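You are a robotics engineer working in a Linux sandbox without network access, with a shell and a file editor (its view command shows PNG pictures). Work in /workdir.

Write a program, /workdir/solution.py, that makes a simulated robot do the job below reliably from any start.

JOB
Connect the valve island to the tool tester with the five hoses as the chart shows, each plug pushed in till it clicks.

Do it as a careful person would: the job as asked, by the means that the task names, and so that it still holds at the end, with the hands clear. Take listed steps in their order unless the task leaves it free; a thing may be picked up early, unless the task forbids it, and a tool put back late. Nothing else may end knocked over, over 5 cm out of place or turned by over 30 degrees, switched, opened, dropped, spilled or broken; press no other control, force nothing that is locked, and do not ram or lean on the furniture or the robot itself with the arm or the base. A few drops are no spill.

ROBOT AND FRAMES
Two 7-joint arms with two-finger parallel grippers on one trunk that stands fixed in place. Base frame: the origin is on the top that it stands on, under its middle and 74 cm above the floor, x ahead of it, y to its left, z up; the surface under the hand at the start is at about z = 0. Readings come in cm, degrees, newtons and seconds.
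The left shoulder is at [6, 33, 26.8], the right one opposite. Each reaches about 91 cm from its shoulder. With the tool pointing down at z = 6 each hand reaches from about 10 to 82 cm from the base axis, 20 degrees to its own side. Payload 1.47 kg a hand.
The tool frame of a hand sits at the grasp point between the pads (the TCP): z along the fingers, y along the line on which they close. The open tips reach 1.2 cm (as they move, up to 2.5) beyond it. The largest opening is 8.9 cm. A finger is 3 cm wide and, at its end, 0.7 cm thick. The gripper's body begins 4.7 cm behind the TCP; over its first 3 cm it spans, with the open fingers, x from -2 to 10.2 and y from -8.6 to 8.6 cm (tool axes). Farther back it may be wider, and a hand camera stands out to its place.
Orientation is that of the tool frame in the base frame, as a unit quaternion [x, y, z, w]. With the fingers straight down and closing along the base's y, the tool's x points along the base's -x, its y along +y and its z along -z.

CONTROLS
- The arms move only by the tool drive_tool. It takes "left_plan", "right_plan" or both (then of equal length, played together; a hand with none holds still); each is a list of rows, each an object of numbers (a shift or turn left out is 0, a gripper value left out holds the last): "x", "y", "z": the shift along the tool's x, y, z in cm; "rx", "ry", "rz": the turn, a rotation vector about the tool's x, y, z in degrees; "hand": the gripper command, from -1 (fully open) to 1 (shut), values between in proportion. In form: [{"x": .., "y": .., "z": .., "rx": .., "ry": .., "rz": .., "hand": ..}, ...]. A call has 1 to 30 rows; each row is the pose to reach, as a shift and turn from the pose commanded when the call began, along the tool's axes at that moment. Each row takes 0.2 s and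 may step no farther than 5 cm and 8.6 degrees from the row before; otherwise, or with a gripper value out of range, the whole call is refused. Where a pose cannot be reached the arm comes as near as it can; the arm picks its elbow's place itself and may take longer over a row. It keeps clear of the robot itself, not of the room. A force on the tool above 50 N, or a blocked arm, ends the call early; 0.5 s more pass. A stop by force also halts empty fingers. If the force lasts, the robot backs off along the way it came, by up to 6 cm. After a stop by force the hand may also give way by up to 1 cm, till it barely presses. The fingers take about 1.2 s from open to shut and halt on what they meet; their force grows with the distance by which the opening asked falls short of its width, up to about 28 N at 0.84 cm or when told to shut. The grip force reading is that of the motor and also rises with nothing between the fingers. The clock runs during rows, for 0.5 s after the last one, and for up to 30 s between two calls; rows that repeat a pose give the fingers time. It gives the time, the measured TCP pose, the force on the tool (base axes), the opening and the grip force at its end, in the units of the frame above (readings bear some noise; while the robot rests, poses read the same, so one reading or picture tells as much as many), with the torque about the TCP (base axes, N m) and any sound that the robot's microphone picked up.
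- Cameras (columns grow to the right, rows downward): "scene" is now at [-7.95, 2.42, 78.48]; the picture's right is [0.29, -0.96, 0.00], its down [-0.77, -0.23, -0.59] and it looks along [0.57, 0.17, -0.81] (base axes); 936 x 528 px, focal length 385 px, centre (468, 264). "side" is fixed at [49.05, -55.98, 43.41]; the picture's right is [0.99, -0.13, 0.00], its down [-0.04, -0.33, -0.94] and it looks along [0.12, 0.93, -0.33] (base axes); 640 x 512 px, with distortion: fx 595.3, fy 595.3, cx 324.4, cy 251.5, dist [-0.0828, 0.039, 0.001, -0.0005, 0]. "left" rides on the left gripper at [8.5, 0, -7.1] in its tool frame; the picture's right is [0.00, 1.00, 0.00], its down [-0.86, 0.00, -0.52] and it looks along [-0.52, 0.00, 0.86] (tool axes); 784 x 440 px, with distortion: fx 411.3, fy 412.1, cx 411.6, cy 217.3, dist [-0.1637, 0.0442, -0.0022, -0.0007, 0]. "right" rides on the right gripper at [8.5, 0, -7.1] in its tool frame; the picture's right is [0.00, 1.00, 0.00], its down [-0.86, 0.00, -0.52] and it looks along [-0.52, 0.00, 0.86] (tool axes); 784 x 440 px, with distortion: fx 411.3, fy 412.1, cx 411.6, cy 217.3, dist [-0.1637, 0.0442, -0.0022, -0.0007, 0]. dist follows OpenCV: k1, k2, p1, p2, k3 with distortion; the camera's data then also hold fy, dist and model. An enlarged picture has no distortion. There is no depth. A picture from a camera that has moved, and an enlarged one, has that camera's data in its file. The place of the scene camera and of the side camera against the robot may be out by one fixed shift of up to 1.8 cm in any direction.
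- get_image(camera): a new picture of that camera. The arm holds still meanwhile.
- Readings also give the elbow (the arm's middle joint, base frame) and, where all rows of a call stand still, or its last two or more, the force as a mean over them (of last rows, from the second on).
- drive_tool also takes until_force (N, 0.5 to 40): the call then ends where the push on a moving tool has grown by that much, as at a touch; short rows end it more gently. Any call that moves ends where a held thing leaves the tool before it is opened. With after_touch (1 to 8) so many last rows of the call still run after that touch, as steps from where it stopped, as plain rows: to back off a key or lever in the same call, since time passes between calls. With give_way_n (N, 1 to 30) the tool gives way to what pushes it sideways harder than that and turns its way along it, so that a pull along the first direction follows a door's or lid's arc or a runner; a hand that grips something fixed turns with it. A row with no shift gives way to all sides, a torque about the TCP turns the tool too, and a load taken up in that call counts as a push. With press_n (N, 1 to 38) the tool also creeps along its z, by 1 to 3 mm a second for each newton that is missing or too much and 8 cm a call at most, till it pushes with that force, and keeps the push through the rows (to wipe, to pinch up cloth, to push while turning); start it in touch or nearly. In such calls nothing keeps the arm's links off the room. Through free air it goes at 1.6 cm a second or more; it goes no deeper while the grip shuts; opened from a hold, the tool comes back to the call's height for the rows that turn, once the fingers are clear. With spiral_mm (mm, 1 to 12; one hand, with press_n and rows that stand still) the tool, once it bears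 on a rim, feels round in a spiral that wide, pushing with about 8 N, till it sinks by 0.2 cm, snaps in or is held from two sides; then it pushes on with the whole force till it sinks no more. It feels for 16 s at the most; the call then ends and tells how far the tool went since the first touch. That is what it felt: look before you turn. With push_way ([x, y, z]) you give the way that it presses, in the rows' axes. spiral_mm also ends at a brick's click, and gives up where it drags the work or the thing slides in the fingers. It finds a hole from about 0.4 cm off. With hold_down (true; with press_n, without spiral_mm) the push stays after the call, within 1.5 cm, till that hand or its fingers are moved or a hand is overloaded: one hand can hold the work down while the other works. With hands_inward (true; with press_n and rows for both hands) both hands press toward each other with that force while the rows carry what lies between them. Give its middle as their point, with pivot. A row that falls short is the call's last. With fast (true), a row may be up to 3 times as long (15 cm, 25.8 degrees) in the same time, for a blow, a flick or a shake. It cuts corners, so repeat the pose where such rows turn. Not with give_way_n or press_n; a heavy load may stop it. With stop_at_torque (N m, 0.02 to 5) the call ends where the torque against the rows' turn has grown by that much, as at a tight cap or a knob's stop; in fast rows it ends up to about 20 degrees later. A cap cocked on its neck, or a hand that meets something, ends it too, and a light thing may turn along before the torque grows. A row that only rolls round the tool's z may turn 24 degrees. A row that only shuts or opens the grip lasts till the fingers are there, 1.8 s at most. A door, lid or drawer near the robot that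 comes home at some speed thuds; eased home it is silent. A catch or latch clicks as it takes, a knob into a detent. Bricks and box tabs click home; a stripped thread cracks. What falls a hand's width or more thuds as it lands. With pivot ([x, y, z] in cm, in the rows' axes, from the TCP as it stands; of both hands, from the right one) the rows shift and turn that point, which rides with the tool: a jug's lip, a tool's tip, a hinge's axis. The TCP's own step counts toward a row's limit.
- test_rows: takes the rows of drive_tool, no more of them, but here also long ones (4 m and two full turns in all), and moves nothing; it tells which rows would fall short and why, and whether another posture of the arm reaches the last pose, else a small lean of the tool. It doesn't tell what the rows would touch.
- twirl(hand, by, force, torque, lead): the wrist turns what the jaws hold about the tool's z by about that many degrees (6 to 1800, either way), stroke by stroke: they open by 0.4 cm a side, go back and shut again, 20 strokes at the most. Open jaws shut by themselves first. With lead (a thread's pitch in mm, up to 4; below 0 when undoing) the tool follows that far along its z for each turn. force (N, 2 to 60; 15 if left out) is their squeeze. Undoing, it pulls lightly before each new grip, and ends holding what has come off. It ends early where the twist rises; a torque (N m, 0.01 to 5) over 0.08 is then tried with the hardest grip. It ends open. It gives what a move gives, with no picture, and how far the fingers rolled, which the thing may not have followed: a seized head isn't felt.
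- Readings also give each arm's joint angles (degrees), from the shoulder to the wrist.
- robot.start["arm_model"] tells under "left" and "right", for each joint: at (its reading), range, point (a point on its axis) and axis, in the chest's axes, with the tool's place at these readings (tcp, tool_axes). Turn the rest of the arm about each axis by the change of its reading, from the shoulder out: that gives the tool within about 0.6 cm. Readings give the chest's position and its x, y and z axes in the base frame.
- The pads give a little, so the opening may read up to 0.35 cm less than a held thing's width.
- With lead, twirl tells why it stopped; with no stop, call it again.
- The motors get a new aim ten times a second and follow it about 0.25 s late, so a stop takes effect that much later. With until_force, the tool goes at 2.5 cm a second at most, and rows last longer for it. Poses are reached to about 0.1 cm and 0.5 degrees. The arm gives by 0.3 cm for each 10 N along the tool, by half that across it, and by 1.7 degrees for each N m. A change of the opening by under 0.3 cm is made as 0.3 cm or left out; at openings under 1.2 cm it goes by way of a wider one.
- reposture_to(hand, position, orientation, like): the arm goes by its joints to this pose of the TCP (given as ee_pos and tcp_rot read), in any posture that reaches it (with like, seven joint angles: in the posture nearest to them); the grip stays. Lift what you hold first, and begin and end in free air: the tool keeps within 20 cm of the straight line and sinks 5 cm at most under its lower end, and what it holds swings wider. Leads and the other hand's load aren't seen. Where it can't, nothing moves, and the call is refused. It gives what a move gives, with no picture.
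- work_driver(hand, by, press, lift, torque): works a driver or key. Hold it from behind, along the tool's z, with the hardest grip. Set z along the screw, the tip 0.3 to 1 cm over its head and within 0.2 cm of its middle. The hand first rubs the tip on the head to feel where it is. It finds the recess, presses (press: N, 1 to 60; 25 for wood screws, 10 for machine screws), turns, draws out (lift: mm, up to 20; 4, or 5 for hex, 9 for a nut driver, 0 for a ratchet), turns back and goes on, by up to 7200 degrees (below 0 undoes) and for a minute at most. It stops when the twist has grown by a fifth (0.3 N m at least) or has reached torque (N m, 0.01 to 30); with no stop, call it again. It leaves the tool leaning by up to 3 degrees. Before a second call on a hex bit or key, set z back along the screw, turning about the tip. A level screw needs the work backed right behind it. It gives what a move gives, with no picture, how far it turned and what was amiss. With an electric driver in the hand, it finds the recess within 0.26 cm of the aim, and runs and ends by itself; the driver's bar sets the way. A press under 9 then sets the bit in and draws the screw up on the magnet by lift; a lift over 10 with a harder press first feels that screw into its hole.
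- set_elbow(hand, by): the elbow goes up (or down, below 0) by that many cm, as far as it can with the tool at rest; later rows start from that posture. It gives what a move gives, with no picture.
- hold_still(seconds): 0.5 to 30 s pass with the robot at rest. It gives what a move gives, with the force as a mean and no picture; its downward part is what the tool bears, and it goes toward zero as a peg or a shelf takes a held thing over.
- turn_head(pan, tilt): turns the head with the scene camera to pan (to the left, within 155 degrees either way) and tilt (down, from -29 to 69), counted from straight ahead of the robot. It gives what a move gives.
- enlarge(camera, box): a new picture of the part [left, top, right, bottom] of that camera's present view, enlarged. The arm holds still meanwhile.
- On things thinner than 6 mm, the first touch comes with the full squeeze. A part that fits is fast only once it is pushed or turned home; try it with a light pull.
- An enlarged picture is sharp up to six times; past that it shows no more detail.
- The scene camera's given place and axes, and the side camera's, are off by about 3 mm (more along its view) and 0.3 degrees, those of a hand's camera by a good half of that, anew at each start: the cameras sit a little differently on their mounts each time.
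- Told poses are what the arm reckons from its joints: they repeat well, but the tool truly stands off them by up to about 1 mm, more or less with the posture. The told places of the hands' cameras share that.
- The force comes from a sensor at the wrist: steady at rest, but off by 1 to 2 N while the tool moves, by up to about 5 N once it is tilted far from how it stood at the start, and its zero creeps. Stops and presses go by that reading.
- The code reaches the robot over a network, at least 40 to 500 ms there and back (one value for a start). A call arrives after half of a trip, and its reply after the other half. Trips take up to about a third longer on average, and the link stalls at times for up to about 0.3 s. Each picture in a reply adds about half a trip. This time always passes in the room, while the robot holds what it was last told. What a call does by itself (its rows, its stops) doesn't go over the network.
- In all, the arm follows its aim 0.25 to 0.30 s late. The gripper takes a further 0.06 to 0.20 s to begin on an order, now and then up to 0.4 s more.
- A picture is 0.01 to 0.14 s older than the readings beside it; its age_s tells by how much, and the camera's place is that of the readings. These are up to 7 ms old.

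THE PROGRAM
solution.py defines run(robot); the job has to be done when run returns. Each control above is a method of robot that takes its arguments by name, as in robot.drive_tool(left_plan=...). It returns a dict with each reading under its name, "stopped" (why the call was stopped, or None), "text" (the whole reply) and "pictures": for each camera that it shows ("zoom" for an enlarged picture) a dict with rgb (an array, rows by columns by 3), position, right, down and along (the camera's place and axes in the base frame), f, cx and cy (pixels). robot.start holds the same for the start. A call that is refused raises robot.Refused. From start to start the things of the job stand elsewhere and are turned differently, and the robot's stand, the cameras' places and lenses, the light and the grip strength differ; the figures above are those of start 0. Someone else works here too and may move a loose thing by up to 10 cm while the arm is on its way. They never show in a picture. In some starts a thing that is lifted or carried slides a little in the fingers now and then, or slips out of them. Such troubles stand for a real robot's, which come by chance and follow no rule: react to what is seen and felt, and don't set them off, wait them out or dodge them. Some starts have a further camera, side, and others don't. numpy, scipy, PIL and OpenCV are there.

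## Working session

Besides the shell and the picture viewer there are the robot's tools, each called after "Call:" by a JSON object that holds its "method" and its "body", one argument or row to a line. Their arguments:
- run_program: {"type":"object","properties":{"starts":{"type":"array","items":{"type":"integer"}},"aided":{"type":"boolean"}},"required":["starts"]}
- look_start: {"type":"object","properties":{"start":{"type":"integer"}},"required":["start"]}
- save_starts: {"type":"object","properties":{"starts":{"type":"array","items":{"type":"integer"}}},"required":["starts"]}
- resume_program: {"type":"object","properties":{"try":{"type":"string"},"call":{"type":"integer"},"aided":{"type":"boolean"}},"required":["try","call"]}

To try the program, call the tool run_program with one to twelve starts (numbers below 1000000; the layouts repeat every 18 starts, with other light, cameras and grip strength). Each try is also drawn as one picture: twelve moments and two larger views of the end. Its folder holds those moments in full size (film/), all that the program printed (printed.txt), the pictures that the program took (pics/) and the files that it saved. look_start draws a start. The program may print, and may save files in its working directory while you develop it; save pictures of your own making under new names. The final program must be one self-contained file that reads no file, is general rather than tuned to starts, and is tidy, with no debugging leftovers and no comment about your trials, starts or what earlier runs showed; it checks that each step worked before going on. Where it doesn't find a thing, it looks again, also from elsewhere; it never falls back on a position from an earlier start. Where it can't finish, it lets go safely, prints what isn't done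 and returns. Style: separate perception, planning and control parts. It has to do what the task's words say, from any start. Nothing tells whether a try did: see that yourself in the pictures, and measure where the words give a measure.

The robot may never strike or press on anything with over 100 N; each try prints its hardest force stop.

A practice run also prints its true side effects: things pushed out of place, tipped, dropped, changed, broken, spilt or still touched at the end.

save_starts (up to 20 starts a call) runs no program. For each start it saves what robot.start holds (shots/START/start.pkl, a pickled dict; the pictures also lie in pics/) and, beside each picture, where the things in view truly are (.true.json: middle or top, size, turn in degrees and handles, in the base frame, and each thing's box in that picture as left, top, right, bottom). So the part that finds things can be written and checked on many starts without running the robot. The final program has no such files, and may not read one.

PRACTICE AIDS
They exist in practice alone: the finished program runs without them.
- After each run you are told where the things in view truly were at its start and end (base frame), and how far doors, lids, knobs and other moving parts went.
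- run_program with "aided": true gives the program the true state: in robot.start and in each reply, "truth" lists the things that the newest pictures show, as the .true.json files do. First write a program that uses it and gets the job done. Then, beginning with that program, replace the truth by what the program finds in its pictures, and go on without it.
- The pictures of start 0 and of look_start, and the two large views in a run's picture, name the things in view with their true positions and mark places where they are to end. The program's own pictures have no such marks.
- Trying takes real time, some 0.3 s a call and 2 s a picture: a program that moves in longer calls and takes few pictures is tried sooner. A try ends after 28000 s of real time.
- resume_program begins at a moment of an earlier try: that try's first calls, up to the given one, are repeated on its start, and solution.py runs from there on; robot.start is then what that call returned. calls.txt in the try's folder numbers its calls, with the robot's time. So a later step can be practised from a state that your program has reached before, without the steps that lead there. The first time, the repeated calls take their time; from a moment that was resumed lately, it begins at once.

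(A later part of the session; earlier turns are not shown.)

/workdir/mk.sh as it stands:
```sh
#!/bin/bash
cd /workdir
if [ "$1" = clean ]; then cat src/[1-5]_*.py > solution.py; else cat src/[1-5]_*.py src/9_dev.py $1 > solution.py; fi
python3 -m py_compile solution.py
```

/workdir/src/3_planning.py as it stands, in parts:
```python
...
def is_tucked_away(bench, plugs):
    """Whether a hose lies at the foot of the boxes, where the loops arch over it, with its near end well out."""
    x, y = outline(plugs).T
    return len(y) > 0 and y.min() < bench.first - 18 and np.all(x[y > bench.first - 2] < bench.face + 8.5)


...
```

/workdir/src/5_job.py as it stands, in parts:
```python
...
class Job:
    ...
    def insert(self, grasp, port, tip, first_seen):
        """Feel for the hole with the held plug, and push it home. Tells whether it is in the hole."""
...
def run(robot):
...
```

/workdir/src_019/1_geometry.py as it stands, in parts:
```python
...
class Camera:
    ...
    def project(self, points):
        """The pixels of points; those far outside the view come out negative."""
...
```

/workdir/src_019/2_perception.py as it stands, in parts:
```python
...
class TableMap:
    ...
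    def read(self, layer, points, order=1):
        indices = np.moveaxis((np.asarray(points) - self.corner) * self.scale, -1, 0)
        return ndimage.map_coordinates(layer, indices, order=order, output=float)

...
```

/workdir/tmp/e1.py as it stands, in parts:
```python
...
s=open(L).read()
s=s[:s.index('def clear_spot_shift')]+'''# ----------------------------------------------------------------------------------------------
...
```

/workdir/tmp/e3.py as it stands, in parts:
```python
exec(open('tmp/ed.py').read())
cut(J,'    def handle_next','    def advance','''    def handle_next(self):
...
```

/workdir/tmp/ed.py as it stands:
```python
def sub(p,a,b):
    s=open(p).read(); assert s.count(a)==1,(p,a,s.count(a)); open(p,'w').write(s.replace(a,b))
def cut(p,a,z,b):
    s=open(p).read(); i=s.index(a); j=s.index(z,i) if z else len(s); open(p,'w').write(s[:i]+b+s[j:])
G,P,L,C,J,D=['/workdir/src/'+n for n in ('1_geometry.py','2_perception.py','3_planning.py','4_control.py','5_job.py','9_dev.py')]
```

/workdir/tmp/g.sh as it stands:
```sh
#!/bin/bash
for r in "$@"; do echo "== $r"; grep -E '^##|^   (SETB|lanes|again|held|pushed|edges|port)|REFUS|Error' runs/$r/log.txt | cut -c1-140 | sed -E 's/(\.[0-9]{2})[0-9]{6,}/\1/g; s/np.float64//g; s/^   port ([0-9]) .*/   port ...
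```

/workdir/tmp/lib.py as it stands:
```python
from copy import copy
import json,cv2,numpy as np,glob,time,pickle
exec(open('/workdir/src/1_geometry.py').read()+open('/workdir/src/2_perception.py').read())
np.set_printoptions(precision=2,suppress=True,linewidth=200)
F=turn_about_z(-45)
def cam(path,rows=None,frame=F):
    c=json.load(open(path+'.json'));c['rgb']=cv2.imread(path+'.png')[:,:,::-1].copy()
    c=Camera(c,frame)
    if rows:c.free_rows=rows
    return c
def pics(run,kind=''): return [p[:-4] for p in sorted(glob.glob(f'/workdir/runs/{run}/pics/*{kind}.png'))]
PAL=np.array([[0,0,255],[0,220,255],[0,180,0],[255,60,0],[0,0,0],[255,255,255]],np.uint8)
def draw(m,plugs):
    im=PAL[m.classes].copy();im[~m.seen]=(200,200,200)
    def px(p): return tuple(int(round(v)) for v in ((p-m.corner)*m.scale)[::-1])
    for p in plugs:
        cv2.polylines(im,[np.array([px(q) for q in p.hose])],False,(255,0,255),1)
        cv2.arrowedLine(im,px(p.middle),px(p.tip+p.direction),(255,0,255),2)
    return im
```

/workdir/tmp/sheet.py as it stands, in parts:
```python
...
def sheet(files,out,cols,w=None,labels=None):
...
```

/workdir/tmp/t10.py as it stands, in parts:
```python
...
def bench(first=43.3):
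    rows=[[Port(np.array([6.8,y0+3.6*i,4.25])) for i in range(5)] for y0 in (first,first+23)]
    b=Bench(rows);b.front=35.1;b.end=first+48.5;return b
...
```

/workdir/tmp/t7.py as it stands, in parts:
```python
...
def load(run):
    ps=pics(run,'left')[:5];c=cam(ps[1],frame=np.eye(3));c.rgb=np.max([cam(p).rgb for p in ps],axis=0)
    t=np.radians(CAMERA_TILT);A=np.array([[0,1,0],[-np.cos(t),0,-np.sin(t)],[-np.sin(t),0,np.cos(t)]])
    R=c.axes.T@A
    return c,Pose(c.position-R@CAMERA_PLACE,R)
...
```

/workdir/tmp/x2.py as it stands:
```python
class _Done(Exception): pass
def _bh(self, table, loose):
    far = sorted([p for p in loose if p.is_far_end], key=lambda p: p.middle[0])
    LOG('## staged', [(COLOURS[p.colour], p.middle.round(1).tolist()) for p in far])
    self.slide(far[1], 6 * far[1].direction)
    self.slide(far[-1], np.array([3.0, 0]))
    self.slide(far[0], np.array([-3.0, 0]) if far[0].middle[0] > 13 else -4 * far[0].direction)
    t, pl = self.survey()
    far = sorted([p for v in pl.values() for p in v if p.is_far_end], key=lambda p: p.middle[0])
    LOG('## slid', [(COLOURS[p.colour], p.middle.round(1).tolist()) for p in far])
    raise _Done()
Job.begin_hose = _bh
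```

```bash
cd /workdir && python3 - <<'E'
exec(open('tmp/ed.py').read())
sub(L,"np.all(x[y > bench.first - 2] < bench.face + 8.5)","np.all(x[y > bench.first - 12] < bench.face + 8.5)")
E
./mk.sh tmp/x2.py
```

```text
(no output)
```

Call:
{"method": "run_program", "body": {
  "starts": [15,17,2,10]
}}

```text
start 15: the program ran to its end; ended at 229 s after 164 calls; force stops 0; side effects: red hose a on the floor; red hose b on the floor; picture: runs/020_start15/film.png
truly, at the start (base frame, cm): blue hose middle [58.4, 29.3, 0.4]; blue hose plug middle [42.3, 13.0, 0.7], turned 136.0 degrees; blue hose plug middle [74.6, 45.4, 0.7], turned 135.0 degrees; green hose middle [50.2, 34.3, 0.4]; green hose plug middle [32.7, 19.9, 0.7], turned -60.0 degrees; green hose plug middle [63.6, 52.4, 0.7], turned -28.0 degrees; red hose middle [55.3, 19.3, 0.5]; red hose plug middle [36.8, 5.9, 0.7], turned 129.0 degrees; red hose plug middle [74.4, 31.7, 0.7], turned 122.0 degrees; yellow hose middle [47.8, 28.2, 0.4]; yellow hose plug middle [29.9, 14.0, 0.7], turned -51.0 degrees; yellow hose plug middle [65.8, 42.4, 0.7], turned -55.0 degrees; black hose middle [56.5, 18.0, 0.4]; black hose plug middle [42.6, -0.2, 0.7], turned -42.0 degrees; black hose plug middle [69.6, 36.8, 0.7], turned 145.0 degrees; air line chart middle [37.3, 54.9, 16.8], turned 45.0 degrees
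truly, at the end (base frame, cm): blue hose middle [27.4, -3.5, 0.4]; blue hose plug middle [10.2, -18.6, 0.7], turned 6.0 degrees; blue hose plug middle [43.5, 12.6, 0.7], turned -43.0 degrees; green hose middle [40.3, 25.6, 0.4]; green hose plug middle [24.6, 9.0, 0.7], turned -43.0 degrees; green hose plug middle [56.0, 42.2, 0.7], turned -52.0 degrees; red hose middle [54.4, -8.3, -73.6]; red hose plug middle [69.3, -25.4, -73.3], turned -153.0 degrees; red hose plug middle [35.8, 4.5, -73.3], turned -117.0 degrees; yellow hose middle [28.0, 5.4, 0.5]; yellow hose plug middle [13.2, -12.0, 0.8], turned -159.0 degrees; yellow hose plug middle [42.6, 22.9, 0.8], turned 36.0 degrees; black hose middle [30.6, -6.6, 0.5]; black hose plug middle [16.1, -24.3, 0.8], turned -73.0 degrees; black hose plug middle [45.7, 10.5, 0.8], turned -11.0 degrees
CRASH e_next
    self.begin_hose(table, loose)
    ~~~~~~~~~~~~~~~^^^^^^^^^^^^^^
  File "solution.py", line 1737, in _bh
    raise _Done()
<run_path>._Done

start 17: the program ran to its end; ended at 252 s after 167 calls; force stops 0; side effects: none; picture: runs/020_start17/film.png
truly, at the start (base frame, cm): blue hose middle [47.4, 25.3, 0.6]; blue hose plug middle [35.0, 6.1, 0.7], turned 141.0 degrees; blue hose plug middle [57.1, 45.9, 0.8], turned 134.0 degrees; green hose middle [52.9, 38.0, 0.4]; green hose plug middle [38.8, 20.1, 0.7], turned -39.0 degrees; green hose plug middle [67.2, 55.8, 0.7], turned -37.0 degrees; red hose middle [59.1, 19.6, 0.4]; red hose plug middle [42.8, 3.5, 0.7], turned 134.0 degrees; red hose plug middle [75.5, 35.4, 0.7], turned 134.0 degrees; yellow hose middle [49.5, 28.4, 0.4]; yellow hose plug middle [33.4, 12.2, 0.7], turned -42.0 degrees; yellow hose plug middle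 [65.8, 44.3, 0.7], turned -43.0 degrees; black hose middle [62.8, 27.8, 0.4]; black hose plug middle [46.6, 11.6, 0.7], turned -45.0 degrees; black hose plug middle [79.2, 43.7, 0.7], turned 135.0 degrees; air line chart middle [34.2, 57.8, 16.8], turned 29.0 degrees
truly, at the end (base frame, cm): blue hose middle [25.9, -2.2, 0.4]; blue hose plug middle [11.7, -20.0, 0.8], turned -169.0 degrees; blue hose plug middle [43.0, 12.6, 0.9], turned 35.0 degrees; green hose middle [33.7, 20.1, 0.5]; green hose plug middle [18.6, 2.9, 0.8], turned -131.0 degrees; green hose plug middle [49.1, 37.0, 0.8], turned -13.0 degrees; red hose middle [32.6, -8.8, 0.4]; red hose plug middle [14.8, -23.2, 0.7], turned 121.0 degrees; red hose plug middle [49.1, 6.9, 0.7], turned -42.0 degrees; yellow hose middle [28.9, 6.2, 0.5]; yellow hose plug middle [14.2, -11.3, 0.8], turned -100.0 degrees; yellow hose plug middle [44.8, 22.5, 0.8], turned -3.0 degrees; black hose middle [27.3, -3.8, 0.5]; black hose plug middle [13.5, -22.1, 0.8], turned -64.0 degrees; black hose plug middle [41.0, 14.5, 0.7], turned -37.0 degrees
CRASH e_next
    self.begin_hose(table, loose)
    ~~~~~~~~~~~~~~~^^^^^^^^^^^^^^
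  File "solution.py", line 1737, in _bh
    raise _Done()
<run_path>._Done

start 2: the program ran to its end; ended at 154 s after 103 calls; force stops 0; side effects: none; picture: runs/020_start2/film.png
truly, at the start (base frame, cm): blue hose middle [40.0, 24.6, 0.4]; blue hose plug middle [24.0, 8.3, 0.7], turned 135.0 degrees; blue hose plug middle [56.1, 40.8, 0.7], turned 135.0 degrees; green hose middle [42.2, 20.0, 0.4]; green hose plug middle [26.8, 3.1, 0.7], turned -43.0 degrees; green hose plug middle [57.7, 36.7, 0.7], turned 137.0 degrees; red hose middle [63.8, 17.6, 0.4]; red hose plug middle [47.7, 1.5, 0.7], turned 135.0 degrees; red hose plug middle [80.1, 33.7, 0.7], turned 135.0 degrees; yellow hose middle [51.6, 16.2, 0.6]; yellow hose plug middle [35.2, 0.4, 0.7], turned 132.0 degrees; yellow hose plug middle [66.1, 33.5, 0.7], turned 134.0 degrees; black hose middle [57.5, 20.5, 0.5]; black hose plug middle [43.2, 2.7, 0.7], turned -40.0 degrees; black hose plug middle [73.6, 36.7, 0.7], turned -49.0 degrees; air line chart middle [31.6, 49.0, 16.8], turned 45.0 degrees
truly, at the end (base frame, cm): blue hose middle [40.0, 24.6, 0.4]; blue hose plug middle [24.0, 8.3, 0.7], turned 135.0 degrees; blue hose plug middle [56.1, 40.8, 0.7], turned 135.0 degrees; green hose middle [20.7, -3.7, 0.5]; green hose plug middle [6.8, -21.9, 0.8], turned -52.0 degrees; green hose plug middle [36.1, 13.1, 0.8], turned -32.0 degrees; red hose middle [29.2, -9.1, 0.9]; red hose plug middle [15.1, -27.1, 0.8], turned -43.0 degrees; red hose plug middle [45.8, 6.4, 0.7], turned -51.0 degrees; yellow hose middle [24.4, -4.0, 0.5]; yellow hose plug middle [9.2, -21.0, 0.7], turned -41.0 degrees; yellow hose plug middle [40.4, 12.4, 0.8], turned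 -29.0 degrees; black hose middle [37.2, 6.6, 0.5]; black hose plug middle [27.8, -13.4, 0.7], turned -15.0 degrees; black hose plug middle [52.4, 23.2, 0.7], turned -48.0 degrees
CRASH e_next
    self.begin_hose(table, loose)
    ~~~~~~~~~~~~~~~^^^^^^^^^^^^^^
  File "solution.py", line 1737, in _bh
    raise _Done()
<run_path>._Done

start 10: the program ran to its end; ended at 293 s after 175 calls; force stops 0; side effects: none; picture: runs/020_start10/film.png
truly, at the start (base frame, cm): blue hose middle [53.3, 23.1, 0.4]; blue hose plug middle [37.4, 6.9, 0.7], turned 139.0 degrees; blue hose plug middle [69.5, 39.0, 0.7], turned 140.0 degrees; green hose middle [50.8, 34.6, 0.4]; green hose plug middle [33.5, 19.7, 0.7], turned -49.0 degrees; green hose plug middle [68.1, 49.4, 0.7], turned 131.0 degrees; red hose middle [67.8, 22.2, 0.4]; red hose plug middle [51.5, 6.2, 0.7], turned 134.0 degrees; red hose plug middle [84.2, 38.1, 0.7], turned 134.0 degrees; yellow hose middle [53.2, 22.9, 0.6]; yellow hose plug middle [42.0, 3.0, 0.7], turned 148.0 degrees; yellow hose plug middle [64.4, 42.9, 0.7], turned 149.0 degrees; black hose middle [62.0, 26.0, 0.4]; black hose plug middle [45.0, 10.8, 0.8], turned 155.0 degrees; black hose plug middle [76.4, 43.5, 0.7], turned 145.0 degrees; air line chart middle [33.4, 50.7, 16.8], turned 41.0 degrees
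truly, at the end (base frame, cm): blue hose middle [24.1, 0.0, 0.5]; blue hose plug middle [10.4, -18.3, 0.9], turned -64.0 degrees; blue hose plug middle [39.8, 16.4, 0.8], turned -37.0 degrees; green hose middle [40.7, 25.0, 0.4]; green hose plug middle [24.4, 9.1, 0.7], turned 135.0 degrees; green hose plug middle [57.6, 40.4, 0.7], turned 133.0 degrees; red hose middle [32.6, -8.8, 0.4]; red hose plug middle [14.6, -23.0, 0.7], turned -48.0 degrees; red hose plug middle [49.4, 6.5, 0.7], turned -45.0 degrees; yellow hose middle [32.2, -1.4, 0.5]; yellow hose plug middle [16.4, -18.0, 0.8], turned -159.0 degrees; yellow hose plug middle [48.1, 15.0, 0.8], turned 20.0 degrees; black hose middle [25.7, -1.7, 0.5]; black hose plug middle [11.9, -19.9, 0.8], turned -63.0 degrees; black hose plug middle [41.4, 14.8, 0.8], turned -30.0 degrees
CRASH e_next
    self.begin_hose(table, loose)
    ~~~~~~~~~~~~~~~^^^^^^^^^^^^^^
  File "solution.py", line 1737, in _bh
    raise _Done()
<run_path>._Done
```

```bash
cd /workdir && tmp/g.sh 020_start15 020_start17 020_start2 020_start10 | cut -c1-170; grep -h -E "^## s(taged|lid) " runs/020_*/log.txt; cat > tmp/sv.py <<'E'
# sheet of survey pictures of runs: sv.py cols width run[:from:to] ...
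import sys
exec(open('/workdir/tmp/lib.py').read())
sys.path.insert(0,'/workdir/tmp');from sheet import sheet
fs=[]
for a in sys.argv[3:]:
    r,*k=a.split(':')
    f=[p+'.png' for p in pics(r,'left') if json.load(open(p+'.json'))['position'][2]>47 and int(p[-9:-5].strip('/'))>20]
    print(r,len(f));fs+=f[slice(*map(int,k))] if k else f
sheet([cv2.imread(f)[:330] for f in fs],'/workdir/tmp/s.jpg',int(sys.argv[1]),int(sys.argv[2]),labels=[f.split('/')[3][9:]+':'+f[-12:-9] for f in fs])
E
python3 tmp/sv.py 4 480 020_start15 020_start17 020_start2 020_start10
```

```text
== 020_start15
 
 ## mount [0.05 0.07 -0.17]
    edges ((35.25), (91.65))
    lanes {'green': 10.4, 'yellow': 14.7, 'blue': 19.1, 'red': 23.4, 'black': 27.8}
 ## take red [22.59 35.04] r7.5 h84 HOIST ag [-0.24 -0.15] dh -0.4
 ## take yellow [12.2 37.39] r9.0 h84 HOIST ag [-0.41 -1.36] dh -0.3
 ## take blue [20.41 49.69] r13.0 h100  ag [-0.2 -0.21] dh -0.3
 ## take black [28.98 40.17] r13.1 h106  ag [-0.13 -0.21] dh -0.2
 ## take green [9.33 37.21] r2.7 h-104 roll-16  ag [-0.12 0.06] dh 0.0
 ## staged [('yellow', [14.1, 46.0]), ('blue', [22.0, 39.3]), ('black', [25.0, 39.4])]
 ## slide blue [22. 39.29] [-0.52 5.98]
 ## slide black [25.02 39.4] [3. 0.]
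 ## slide yellow [14.12 46.02] [-3. 0.]
 ## slid [('green', [9.9, 69.2]), ('yellow', [14.1, 46.0]), ('blue', [22.0, 39.3]), ('black', [25.0, 39.4])]

== 020_start17
 
 ## mount [0.1 0.1 -0.22]
    edges ((35.18), (91.66))
    lanes {'green': 10.3, 'yellow': 14.6, 'blue': 19.0, 'black': 23.3, 'red': 27.7}
 ## take red [27.67 43.31] r13.0 h100  ag [-0.16 -0.21] dh 0.2
 ## take blue [19.16 39.36] r13.1 h107 HOIST ag [-0.17 -0.24] dh -0.4
 66 REFUSED reposture_to travel<glide<draw_aside it found no way there; nothing moved
 ## take black [24.44 51.77] r13.1 h97  ag [-0.08 -0.17] dh -0.4
 ## take yellow [15.07 36.32] r6.7 h92 HOIST ag [-0.22 -0.04] dh -0.1
 ## take green [12.52 50.02] r11.4 h101 roll11  ag [-0.19 -0.19] dh 0.5
 ## staged [('yellow', [15.9, 47.2]), ('black', [19.0, 38.7]), ('blue', [21.6, 38.8]), ('red', [30.0, 39.3])]
 ## slide black [18.99 38.66] [-0.63 5.97]
 ## slide red [29.99 39.26] [3. 0.]
 ## slide yellow [15.94 47.21] [-3. 0.]
 ## slid [('green', [8.6, 60.5]), ('yellow', [15.9, 47.3]), ('black', [19.0, 38.8]), ('blue', [21.5, 38.9]), ('red', [30.0, 39.3])]

== 020_start2
 
 ## mount [0.05 0. -0.1]
    edges ((35.24), (86.85))
    lanes {'blue': 10.3, 'green': 14.7, 'yellow': 19.0, 'black': 23.4, 'red': 27.7}
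 ## take green [14.94 38.75] r20.3 h90  ag [-0.36 -0.18] dh -0.1
 ## take yellow [24.35 40.39] r17.9 h93  ag [-0.17 -0.18] dh 0.8
 ## take red [31.46 49.88] r17.8 h96  ag [-0.1 -0.22] dh 1.2
 ## staged [('green', [16.3, 34.4]), ('yellow', [19.1, 5.8]), ('yellow', [20.0, 37.1]), ('black', [20.7, 53.2]), ('red', [27.8, 36.7])]
 ## slide yellow [19.14 5.78] [-0.52 5.98]
 ## slide red [27.82 36.65] [3. 0.]
 ## slide green [16.29 34.4] [-3. 0.]
 ## slid [('blue', [11.0, 68.5]), ('green', [16.3, 34.4]), ('yellow', [20.0, 37.1]), ('black', [20.7, 53.2]), ('red', [28.0, 36.6])]

== 020_start10
 
 ## mount [0.1 0.17 -0.34]
    edges ((35.02), (91.90))
    lanes {'green': 10.3, 'blue': 14.6, 'black': 18.9, 'yellow': 23.2, 'red': 27.5}
 ## take red [31.55 51.41] r13.0 h101  ag [0.11 -0.17] dh -0.1
 ## take yellow [26.65 35.92] r6.6 h102 HOIST ag [0.03 -0.18] dh 0.0
 ## take blue [20.01 46.09] r17.9 h95 
    SETBACK the blue hose doesn't lie as it did
 ## take blue [20.04 45.98] r17.9 h95 
    SETBACK the blue hose doesn't lie as it did
 ## take green [9.7 37.89] r2.7 h-94 roll-16  ag [0.12 -0.03] dh 0.0
 ## take blue [20.01 46.12] r17.9 h95  ag [-0.12 1.06] dh -4.4
 ## take black [21.74 49.79] r14.6 h99 HOIST ag [-0.1 -0.21] dh -0.8
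 ## staged [('blue', [16.4, 39.4]), ('black', [18.7, 39.1]), ('yellow', [23.3, 44.4]), ('red', [30.2, 39.3])]
 ## slide black [18.7 39.13] [0.42 5.99]
 ## slide red [30.25 39.33] [3. 0.]
 ## slide blue [16.45 39.43] [-3. 0.]
 ## slid [('green', [12.1, 69.1]), ('blue', [16.4, 39.5]), ('black', [18.6, 39.4]), ('yellow', [23.3, 44.4]), ('red', [30.2, 39.2])]

## staged [('blue', [16.4, 39.4]), ('black', [18.7, 39.1]), ('yellow', [23.3, 44.4]), ('red', [30.2, 39.3])]
## slid [('green', [12.1, 69.1]), ('blue', [16.4, 39.5]), ('black', [18.6, 39.4]), ('yellow', [23.3, 44.4]), ('red', [30.2, 39.2])]
## staged [('yellow', [14.1, 46.0]), ('blue', [22.0, 39.3]), ('black', [25.0, 39.4])]
## slid [('green', [9.9, 69.2]), ('yellow', [14.1, 46.0]), ('blue', [22.0, 39.3]), ('black', [25.0, 39.4])]
## staged [('yellow', [15.9, 47.2]), ('black', [19.0, 38.7]), ('blue', [21.6, 38.8]), ('red', [30.0, 39.3])]
## slid [('green', [8.6, 60.5]), ('yellow', [15.9, 47.3]), ('black', [19.0, 38.8]), ('blue', [21.5, 38.9]), ('red', [30.0, 39.3])]
## staged [('green', [16.3, 34.4]), ('yellow', [19.1, 5.8]), ('yellow', [20.0, 37.1]), ('black', [20.7, 53.2]), ('red', [27.8, 36.7])]
## slid [('blue', [11.0, 68.5]), ('green', [16.3, 34.4]), ('yellow', [20.0, 37.1]), ('black', [20.7, 53.2]), ('red', [28.0, 36.6])]
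020_start15 7
020_start17 7
020_start2 5
020_start10 8
```

View /workdir/tmp/s.jpg

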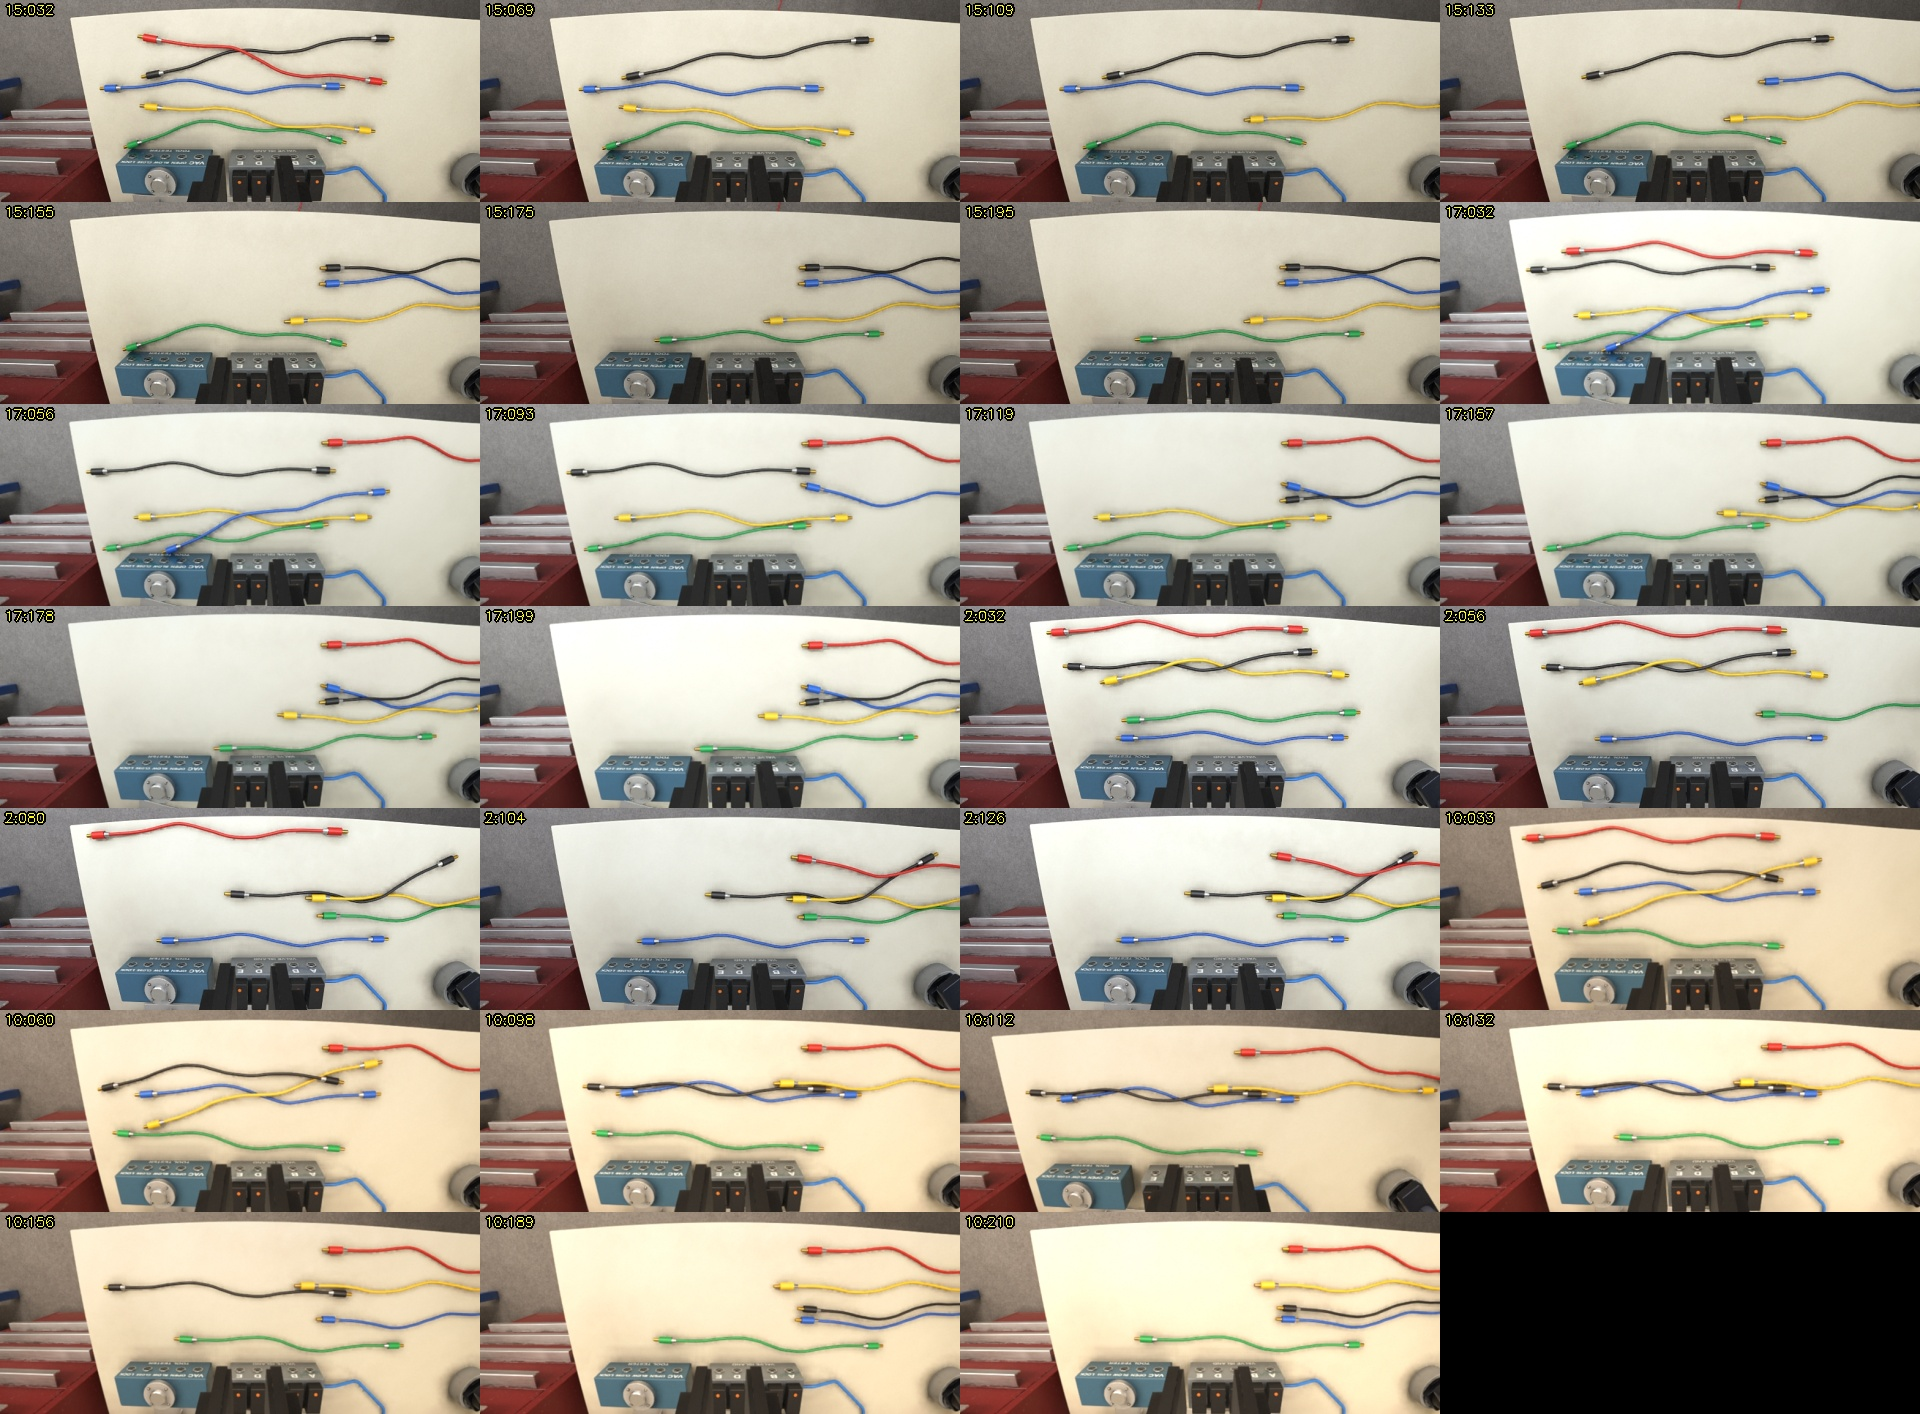

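```bash
cd /workdir && grep -n -A36 "## take red" runs/020_start15/log.txt | grep -v plugs | cut -c1-150 | sed 's/ q .*\] / /; s/ q  */ /' | head -38; grep -A7 "## slide blue" runs/020_start15/log.txt | cut -c1-220
```

```text
42:## take red [22.59 35.04] r7.5 h84  HOIST
43-28 38.2 travel<look_again<g p [22.53 35.   12.55] h84 F [ 0.21  0.49 -0.2 ] w 2.4 [122, 30, -91, 133, 38, 54, 44]
44-29 get_image look<look_again<g<take
45-   again [-0.24 -0.15] dh -0.4
46-30 39.8 follow<take<g p [22.34 34.92 10.01] h83 F [0.07 0.21 0.1 ] w 1.72 [119, 30, -86, 135, 40, 50, 43]
47-31 41.0 follow<touch_down<take p [22.37 34.94  4.07] h83 F [0.42 0.14 0.  ] w 1.72 [106, 33, -69, 135, 48, 42, 38]
48-32 43.3 nudge<touch_down<take p [22.44 34.9   2.55] h83 F [-0.07 -0.21  0.6 ] w 1.72 stopped in row 9 (left hand): the force on the tool changed
49-33 44.1 nudge<touch_down<take p [22.42 34.92  2.69] h83 F [0.14 0.14 0.1 ] w 1.72 
50-34 45.5 nudge<close_on<take p [22.41 34.91  2.69] h83 F [0.11 0.08 0.11] w 0.52 
51-35 46.5 follow<draw_aside<stage_one p [22.29 34.93  7.52] h83 F [ 0.21  0.07 -0.6 ] w 0.52 [113, 29, -78, 135, 41, 46, 42]
52-36 47.7 travel<glide<draw_aside p [22.25 34.92 13.5 ] h84 F [ 0.14  0.28 -0.4 ] w 0.52 [125, 30, -94, 133, 37, 56, 46]
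53-37 48.8 travel<glide<draw_aside p [22.25 34.87 19.47] h86 F [ 0.07  0.49 -0.4 ] w 0.52 [129, 38, -105, 128, 39, 69, 44]
54-38 49.7 travel<glide<draw_aside p [22.34 34.9  25.51] h87 F [ 0.21  0.21 -0.4 ] w 0.52 [131, 37, -112, 121, 35, 77, 48]
55-39 50.9 travel<glide<draw_aside p [22.32 34.9  31.5 ] h89 F [ 0.14  0.14 -0.6 ] w 0.52 [130, 38, -116, 112, 33, 87, 49]
56-40 51.9 travel<glide<draw_aside p [22.26 34.93 37.48] h90 F [ 0.   0.  -0.7] w 0.52 [126, 37, -118, 102, 32, 96, 50]
57-41 52.9 travel<glide<draw_aside p [22.27 34.91 43.49] h91 F [ 0.21  0.21 -0.7 ] w 0.52 [112, 42, -120, 88, 39, 111, 47]
58-42 53.9 travel<glide<draw_aside p [23.52 39.41 43.42] h91 F [-0.14  0.57 -0.8 ] w 0.52 [102, 41, -114, 83, 40, 111, 43]
59-43 55.0 travel<glide<draw_aside p [23.59 33.8  41.14] h91 F [ 0.21  0.21 -0.4 ] w 0.52 [117, 39, -116, 91, 36, 105, 52]
60-44 56.1 travel<glide<draw_aside p [23.77 28.23 38.9 ] h91 F [ 0.07  0.21 -0.4 ] w 0.52 [131, 37, -116, 97, 33, 99, 61]
61-45 57.0 travel<glide<draw_aside p [23.84 22.71 36.54] h91 F [0.42 0.28 0.  ] w 0.52 [139, 38, -115, 101, 34, 96, 68]
62-46 58.0 travel<glide<draw_aside p [23.95 18.65 32.12] h91 F [-0.21  0.07 -0.3 ] w 0.52 [148, 35, -112, 108, 32, 87, 76]
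63-47 59.0 travel<glide<draw_aside p [24.01 14.62 27.65] h91 F [ 0.28  0.42 -0.1 ] w 0.52 [155, 26, -106, 113, 26, 76, 86]
64-48 60.0 travel<glide<draw_aside p [24.11 10.56 23.3 ] h91 F [ 0.78  0.07 -0.4 ] w 0.52 [154, 23, -96, 116, 24, 68, 93]
65-49 61.2 travel<glide<draw_aside p [24.16  8.12 18.03] h91 F [ 0.49  0.35 -0.6 ] w 0.52 [140, 13, -75, 120, 15, 57, 103]
66-50 62.4 travel<glide<draw_aside p [24.24  5.53 12.72] h91 F [ 0.35  0.21 -0.2 ] w 0.52 [126, 18, -57, 121, 20, 50, 103]
67-51 63.9 travel<glide<draw_aside p [24.31  2.98  7.51] h91 F [ 0.28  0.42 -0.2 ] w 0.52 [96, 19, -22, 120, 11, 41, 112]
68-52 64.7 travel<glide<draw_aside p [24.3   3.    7.52] h91 F [ 0.42  0.28 -0.1 ] w 0.52 [96, 19, -22, 120, 11, 41, 112]
69-53 67.2 nudge<lay_down<draw_aside p [24.25  2.99  2.97] h91 F [0.78 0.21 0.  ] w 0.52 
70-54 68.4 nudge<grip<lay_down p [24.25  3.    2.99] h91 F [0.62 0.29 0.14] w 1.76 
71-55 69.9 follow<rise<survey p [24.27  3.04 14.01] h91 F [ 0.35  0.07 -0.3 ] w 1.76 [96, 12, -22, 118, 6, 50, 116]
72-56 74.2 travel<survey<handle_next p [22.73 55.34 41.51] h0 F [ 0.49 -0.21  0.3 ] w 1.72 heard: thud, thud
73-57 get_image look<survey<handle_next<advance
## slide blue [22.   39.29] [-0.52  5.98]
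147 200.0 travel<slide<g p [21.99 39.27 13.9 ] h-85 F [-0.42 -0.14  0.1 ] w 2.32 q [117, 34, -94, 131, 41, 59, -132]
148 201.2 follow<slide<g p [21.99 39.32  5.92] h-85 F [-0.49  0.35  0.2 ] w 0.0 q [104, 36, -75, 133, 50, 48, -136]
149 203.9 nudge<slide<g p [22.06 39.37  3.87] h-85 F [-0.71  0.42  0.5 ] w 0.0 q  stopped in row 11 (left hand): the force on the tool changed by as much as was asked; the commanded pose now lies on the row's line, as fa
150 207.1 nudge<slide<g p [21.5  45.38  3.86] h-85 F [-0.57  0.14 -0.2 ] w 0.0 q 
151 208.1 nudge<slide<g p [21.47 45.34  5.84] h-85 F [-0.92  0.35 -0.2 ] w 0.0 q 
## slide black [25.02 39.4 ] [3. 0.]
152 209.2 travel<slide<g p [25.05 39.42 13.97] h-88 F [-0.14 -0.    0.1 ] w 0.0 q [109, 34, -86, 125, 40, 59, -132]
```

```bash
cd /workdir && ls runs/020_start15/film | head -30; cat tmp/sheet.py
```

```text
00_0s.png
01_20s.png
02_38s.png
03_54s.png
04_70s.png
05_88s.png
06_99s.png
07_120s.png
08_142s.png
09_168s.png
10_197s.png
11_229s.png
import sys,cv2,numpy as np
def sheet(files,out,cols,w=None,labels=None):
    ims=[]
    for i,f in enumerate(files):
        im=cv2.imread(f) if isinstance(f,str) else f
        if im is None: continue
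        if w: im=cv2.resize(im,(w,int(im.shape[0]*w/im.shape[1])),interpolation=cv2.INTER_AREA if w<im.shape[1] else cv2.INTER_CUBIC)
        im=im.copy()
        t=labels[i] if labels else (f[-34:] if isinstance(f,str) else str(i))
        cv2.putText(im,t,(4,14),0,0.45,(0,0,0),3);cv2.putText(im,t,(4,14),0,0.45,(0,255,255),1)
        ims.append(im)
    H=max(i.shape[0] for i in ims);W=max(i.shape[1] for i in ims)
    rows=(len(ims)+cols-1)//cols
    o=np.zeros((rows*H,cols*W,3),np.uint8)
    for k,im in enumerate(ims):
        o[k//cols*H:k//cols*H+im.shape[0],k%cols*W:k%cols*W+im.shape[1]]=im
    cv2.imwrite(out,o)
if __name__=='__main__':
    sheet(sys.argv[4:],sys.argv[1],int(sys.argv[2]),int(sys.argv[3]) or None)
```

```bash
cd /workdir && python3 tmp/sheet.py tmp/s.jpg 2 800 runs/020_start15/film/03_54s.png runs/020_start15/film/04_70s.png
```

```text
(no output)
```

View /workdir/tmp/s.jpg

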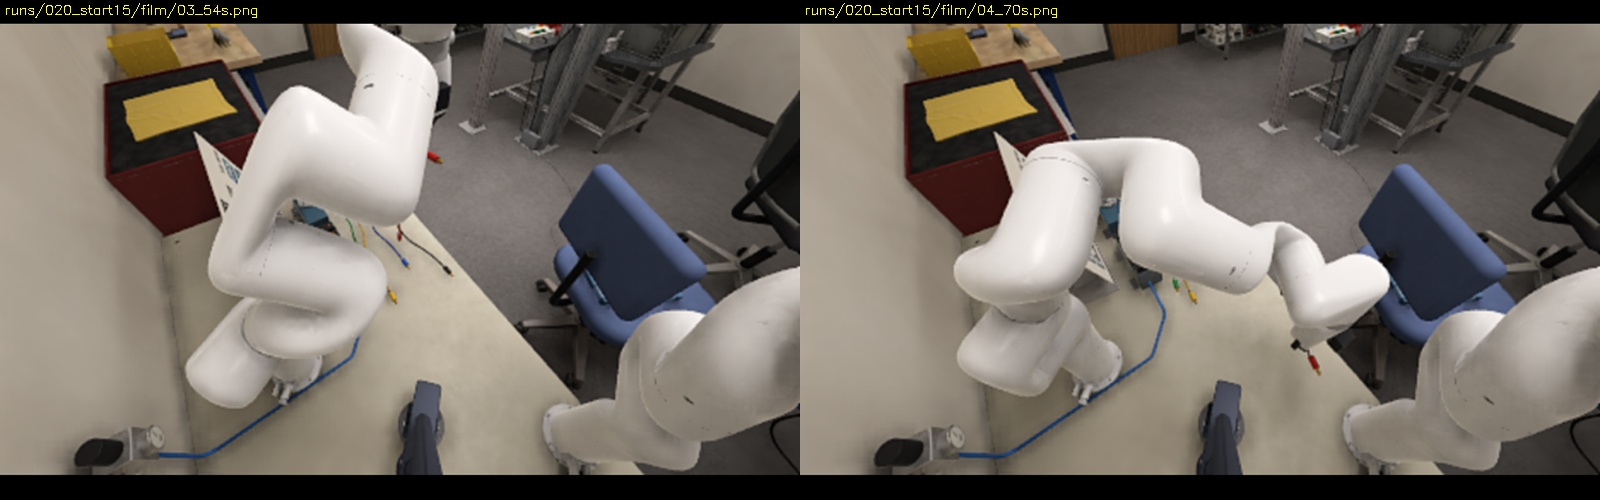

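```bash
cd /workdir && python3 - <<'E'
exec(open('tmp/lib.py').read())
c=cam(pics('020_start15','scene')[0]) if pics('020_start15','scene') else cam('shots/15/pics/000_scene')
im=cv2.imread('runs/020_start15/film/04_70s.png');print(im.shape,c.rgb.shape)
k=im.shape[1]/c.rgb.shape[1]
S=5;x0,y0=int(560*k),int(310*k)
crop=cv2.resize(im[y0:y0+int(130*k),x0:x0+int(150*k)],None,fx=S/k,fy=S/k,interpolation=cv2.INTER_CUBIC)
for p,col in (((24.3,-1.8,11.5),(255,0,0)),((24.3,-1.8,0.7),(0,255,0)),((24.3,3,11.5),(255,0,255))):
    u=c.project(np.array(p));print(p,u);cv2.circle(crop,tuple(int(v) for v in (u-(560,310))*S),5,col,2)
cv2.imwrite('tmp/s.jpg',crop)
E
```

```text
(400, 640, 3) (528, 936, 3)
(24.3, -1.8, 11.5) [600.85 392.59]
(24.3, -1.8, 0.7) [585.1  406.72]
(24.3, 3, 11.5) [583.38 371.29]
```

View /workdir/tmp/s.jpg

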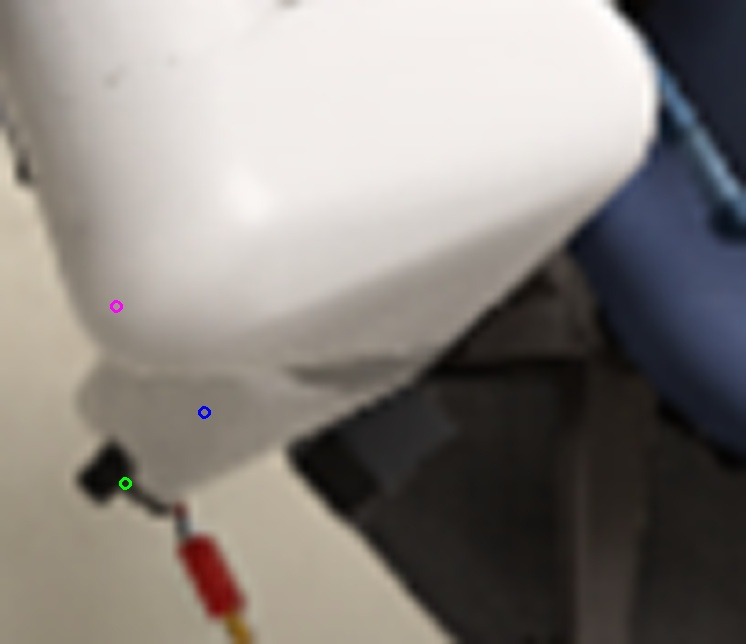

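```bash
cd /workdir && cat > solution.py <<'E'
def run(robot):
    r = robot.drive_tool(left_plan=[{"x": -0.5 * i} for i in [0, 0, 0] + list(range(1, 13))], press_n=5)
    print(r['left_ee_pos'], r['left_wrist_force'], r['stopped'], r['time'])
    r = robot.drive_tool(left_plan=[{"z": -3}])
    r = robot.drive_tool(left_plan=[{"z": -5}, {"z": -10}])
E
grep -n "^ *1\(49\|5[0-5]\)" runs/020_start15/calls.txt | cut -c1-120
```

```text
149:149 203.9 s drive_tool
150:150 207.1 s drive_tool
151:151 208.1 s drive_tool
152:152 209.2 s reposture_to
153:153 211.2 s drive_tool
154:154 213.9 s drive_tool
155:155 215.7 s drive_tool
```

Call:
{"method": "resume_program", "body": {
  "try": "020_start15",
  "call": 149
}}

```text
start 15: the program ran to its end; ended at 209 s after 3 calls; force stops 0; side effects: red hose a on the floor; red hose b on the floor; picture: runs/021_start15/film.png
truly, at the start (base frame, cm): blue hose middle [58.4, 29.3, 0.4]; blue hose plug middle [42.3, 13.0, 0.7], turned 136.0 degrees; blue hose plug middle [74.6, 45.4, 0.7], turned 135.0 degrees; green hose middle [50.2, 34.3, 0.4]; green hose plug middle [32.7, 19.9, 0.7], turned -60.0 degrees; green hose plug middle [63.6, 52.4, 0.7], turned -28.0 degrees; red hose middle [55.3, 19.3, 0.5]; red hose plug middle [36.8, 5.9, 0.7], turned 129.0 degrees; red hose plug middle [74.4, 31.7, 0.7], turned 122.0 degrees; yellow hose middle [47.8, 28.2, 0.4]; yellow hose plug middle [29.9, 14.0, 0.7], turned -51.0 degrees; yellow hose plug middle [65.8, 42.4, 0.7], turned -55.0 degrees; black hose middle [56.5, 18.0, 0.4]; black hose plug middle [42.6, -0.2, 0.7], turned -42.0 degrees; black hose plug middle [69.6, 36.8, 0.7], turned 145.0 degrees; air line chart middle [37.3, 54.9,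 16.8], turned 45.0 degrees
truly, at the end (base frame, cm): blue hose middle [29.4, -1.0, 0.4]; blue hose plug middle [12.8, -16.8, 0.7], turned -47.0 degrees; blue hose plug middle [46.0, 14.7, 0.7], turned 133.0 degrees; green hose middle [40.3, 25.6, 0.4]; green hose plug middle [24.6, 9.0, 0.7], turned -43.0 degrees; green hose plug middle [56.0, 42.2, 0.7], turned -52.0 degrees; red hose middle [54.4, -8.3, -73.6]; red hose plug middle [69.3, -25.4, -73.3], turned -153.0 degrees; red hose plug middle [35.8, 4.5, -73.3], turned -117.0 degrees; yellow hose middle [28.0, 5.4, 0.5]; yellow hose plug middle [13.2, -12.0, 0.8], turned -165.0 degrees; yellow hose plug middle [42.7, 22.8, 0.8], turned 5.0 degrees; black hose middle [30.6, -6.6, 0.5]; black hose plug middle [16.1, -24.4, 0.8], turned -96.0 degrees; black hose plug middle [45.8, 10.5, 0.8], turned -12.0 degrees; air line chart middle [37.3, 54.9, 16.8], turned 45.0 degrees
[47.25, 16.91, 3.84] [-1.6, -0.2, 3.6] None 207.5
```

```bash
cd /workdir && cat > solution.py <<'E'
def run(robot):
    r = robot.drive_tool(left_plan=[{"y": -0.4 * i} for i in [0, 0, 0] + list(range(1, 11))], press_n=5)
    print(r['left_ee_pos'], r['left_wrist_force'], r['stopped'], r['time'])
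    r = robot.drive_tool(left_plan=[{"z": -3}])
    r = robot.drive_tool(left_plan=[{"z": -5}, {"z": -10}])
E
```

```text
(no output)
```

Call:
{"method": "resume_program", "body": {
  "try": "020_start15",
  "call": 154
}}

```text
start 15: the program ran to its end; ended at 219 s after 3 calls; force stops 0; side effects: red hose a on the floor; red hose b on the floor; picture: runs/022_start15/film.png
truly, at the start (base frame, cm): blue hose middle [58.4, 29.3, 0.4]; blue hose plug middle [42.3, 13.0, 0.7], turned 136.0 degrees; blue hose plug middle [74.6, 45.4, 0.7], turned 135.0 degrees; green hose middle [50.2, 34.3, 0.4]; green hose plug middle [32.7, 19.9, 0.7], turned -60.0 degrees; green hose plug middle [63.6, 52.4, 0.7], turned -28.0 degrees; red hose middle [55.3, 19.3, 0.5]; red hose plug middle [36.8, 5.9, 0.7], turned 129.0 degrees; red hose plug middle [74.4, 31.7, 0.7], turned 122.0 degrees; yellow hose middle [47.8, 28.2, 0.4]; yellow hose plug middle [29.9, 14.0, 0.7], turned -51.0 degrees; yellow hose plug middle [65.8, 42.4, 0.7], turned -55.0 degrees; black hose middle [56.5, 18.0, 0.4]; black hose plug middle [42.6, -0.2, 0.7], turned -42.0 degrees; black hose plug middle [69.6, 36.8, 0.7], turned 145.0 degrees; air line chart middle [37.3, 54.9, 16.8], turned 45.0 degrees
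truly, at the end (base frame, cm): blue hose middle [27.4, -3.5, 0.4]; blue hose plug middle [10.2, -18.6, 0.7], turned 6.0 degrees; blue hose plug middle [43.5, 12.6, 0.7], turned -43.0 degrees; green hose middle [40.3, 25.6, 0.4]; green hose plug middle [24.6, 9.0, 0.7], turned -43.0 degrees; green hose plug middle [56.0, 42.2, 0.7], turned -52.0 degrees; yellow hose middle [28.0, 5.4, 0.5]; yellow hose plug middle [13.2, -12.0, 0.8], turned -165.0 degrees; yellow hose plug middle [42.7, 22.8, 0.8], turned 5.0 degrees; black hose middle [30.7, -6.8, 0.5]; black hose plug middle [15.9, -24.2, 0.8], turned -102.0 degrees; black hose plug middle [45.6, 10.6, 0.8], turned 23.0 degrees
[48.44, 7.43, 2.67] [-0.5, 0.8, -0.3] None 217.1
```

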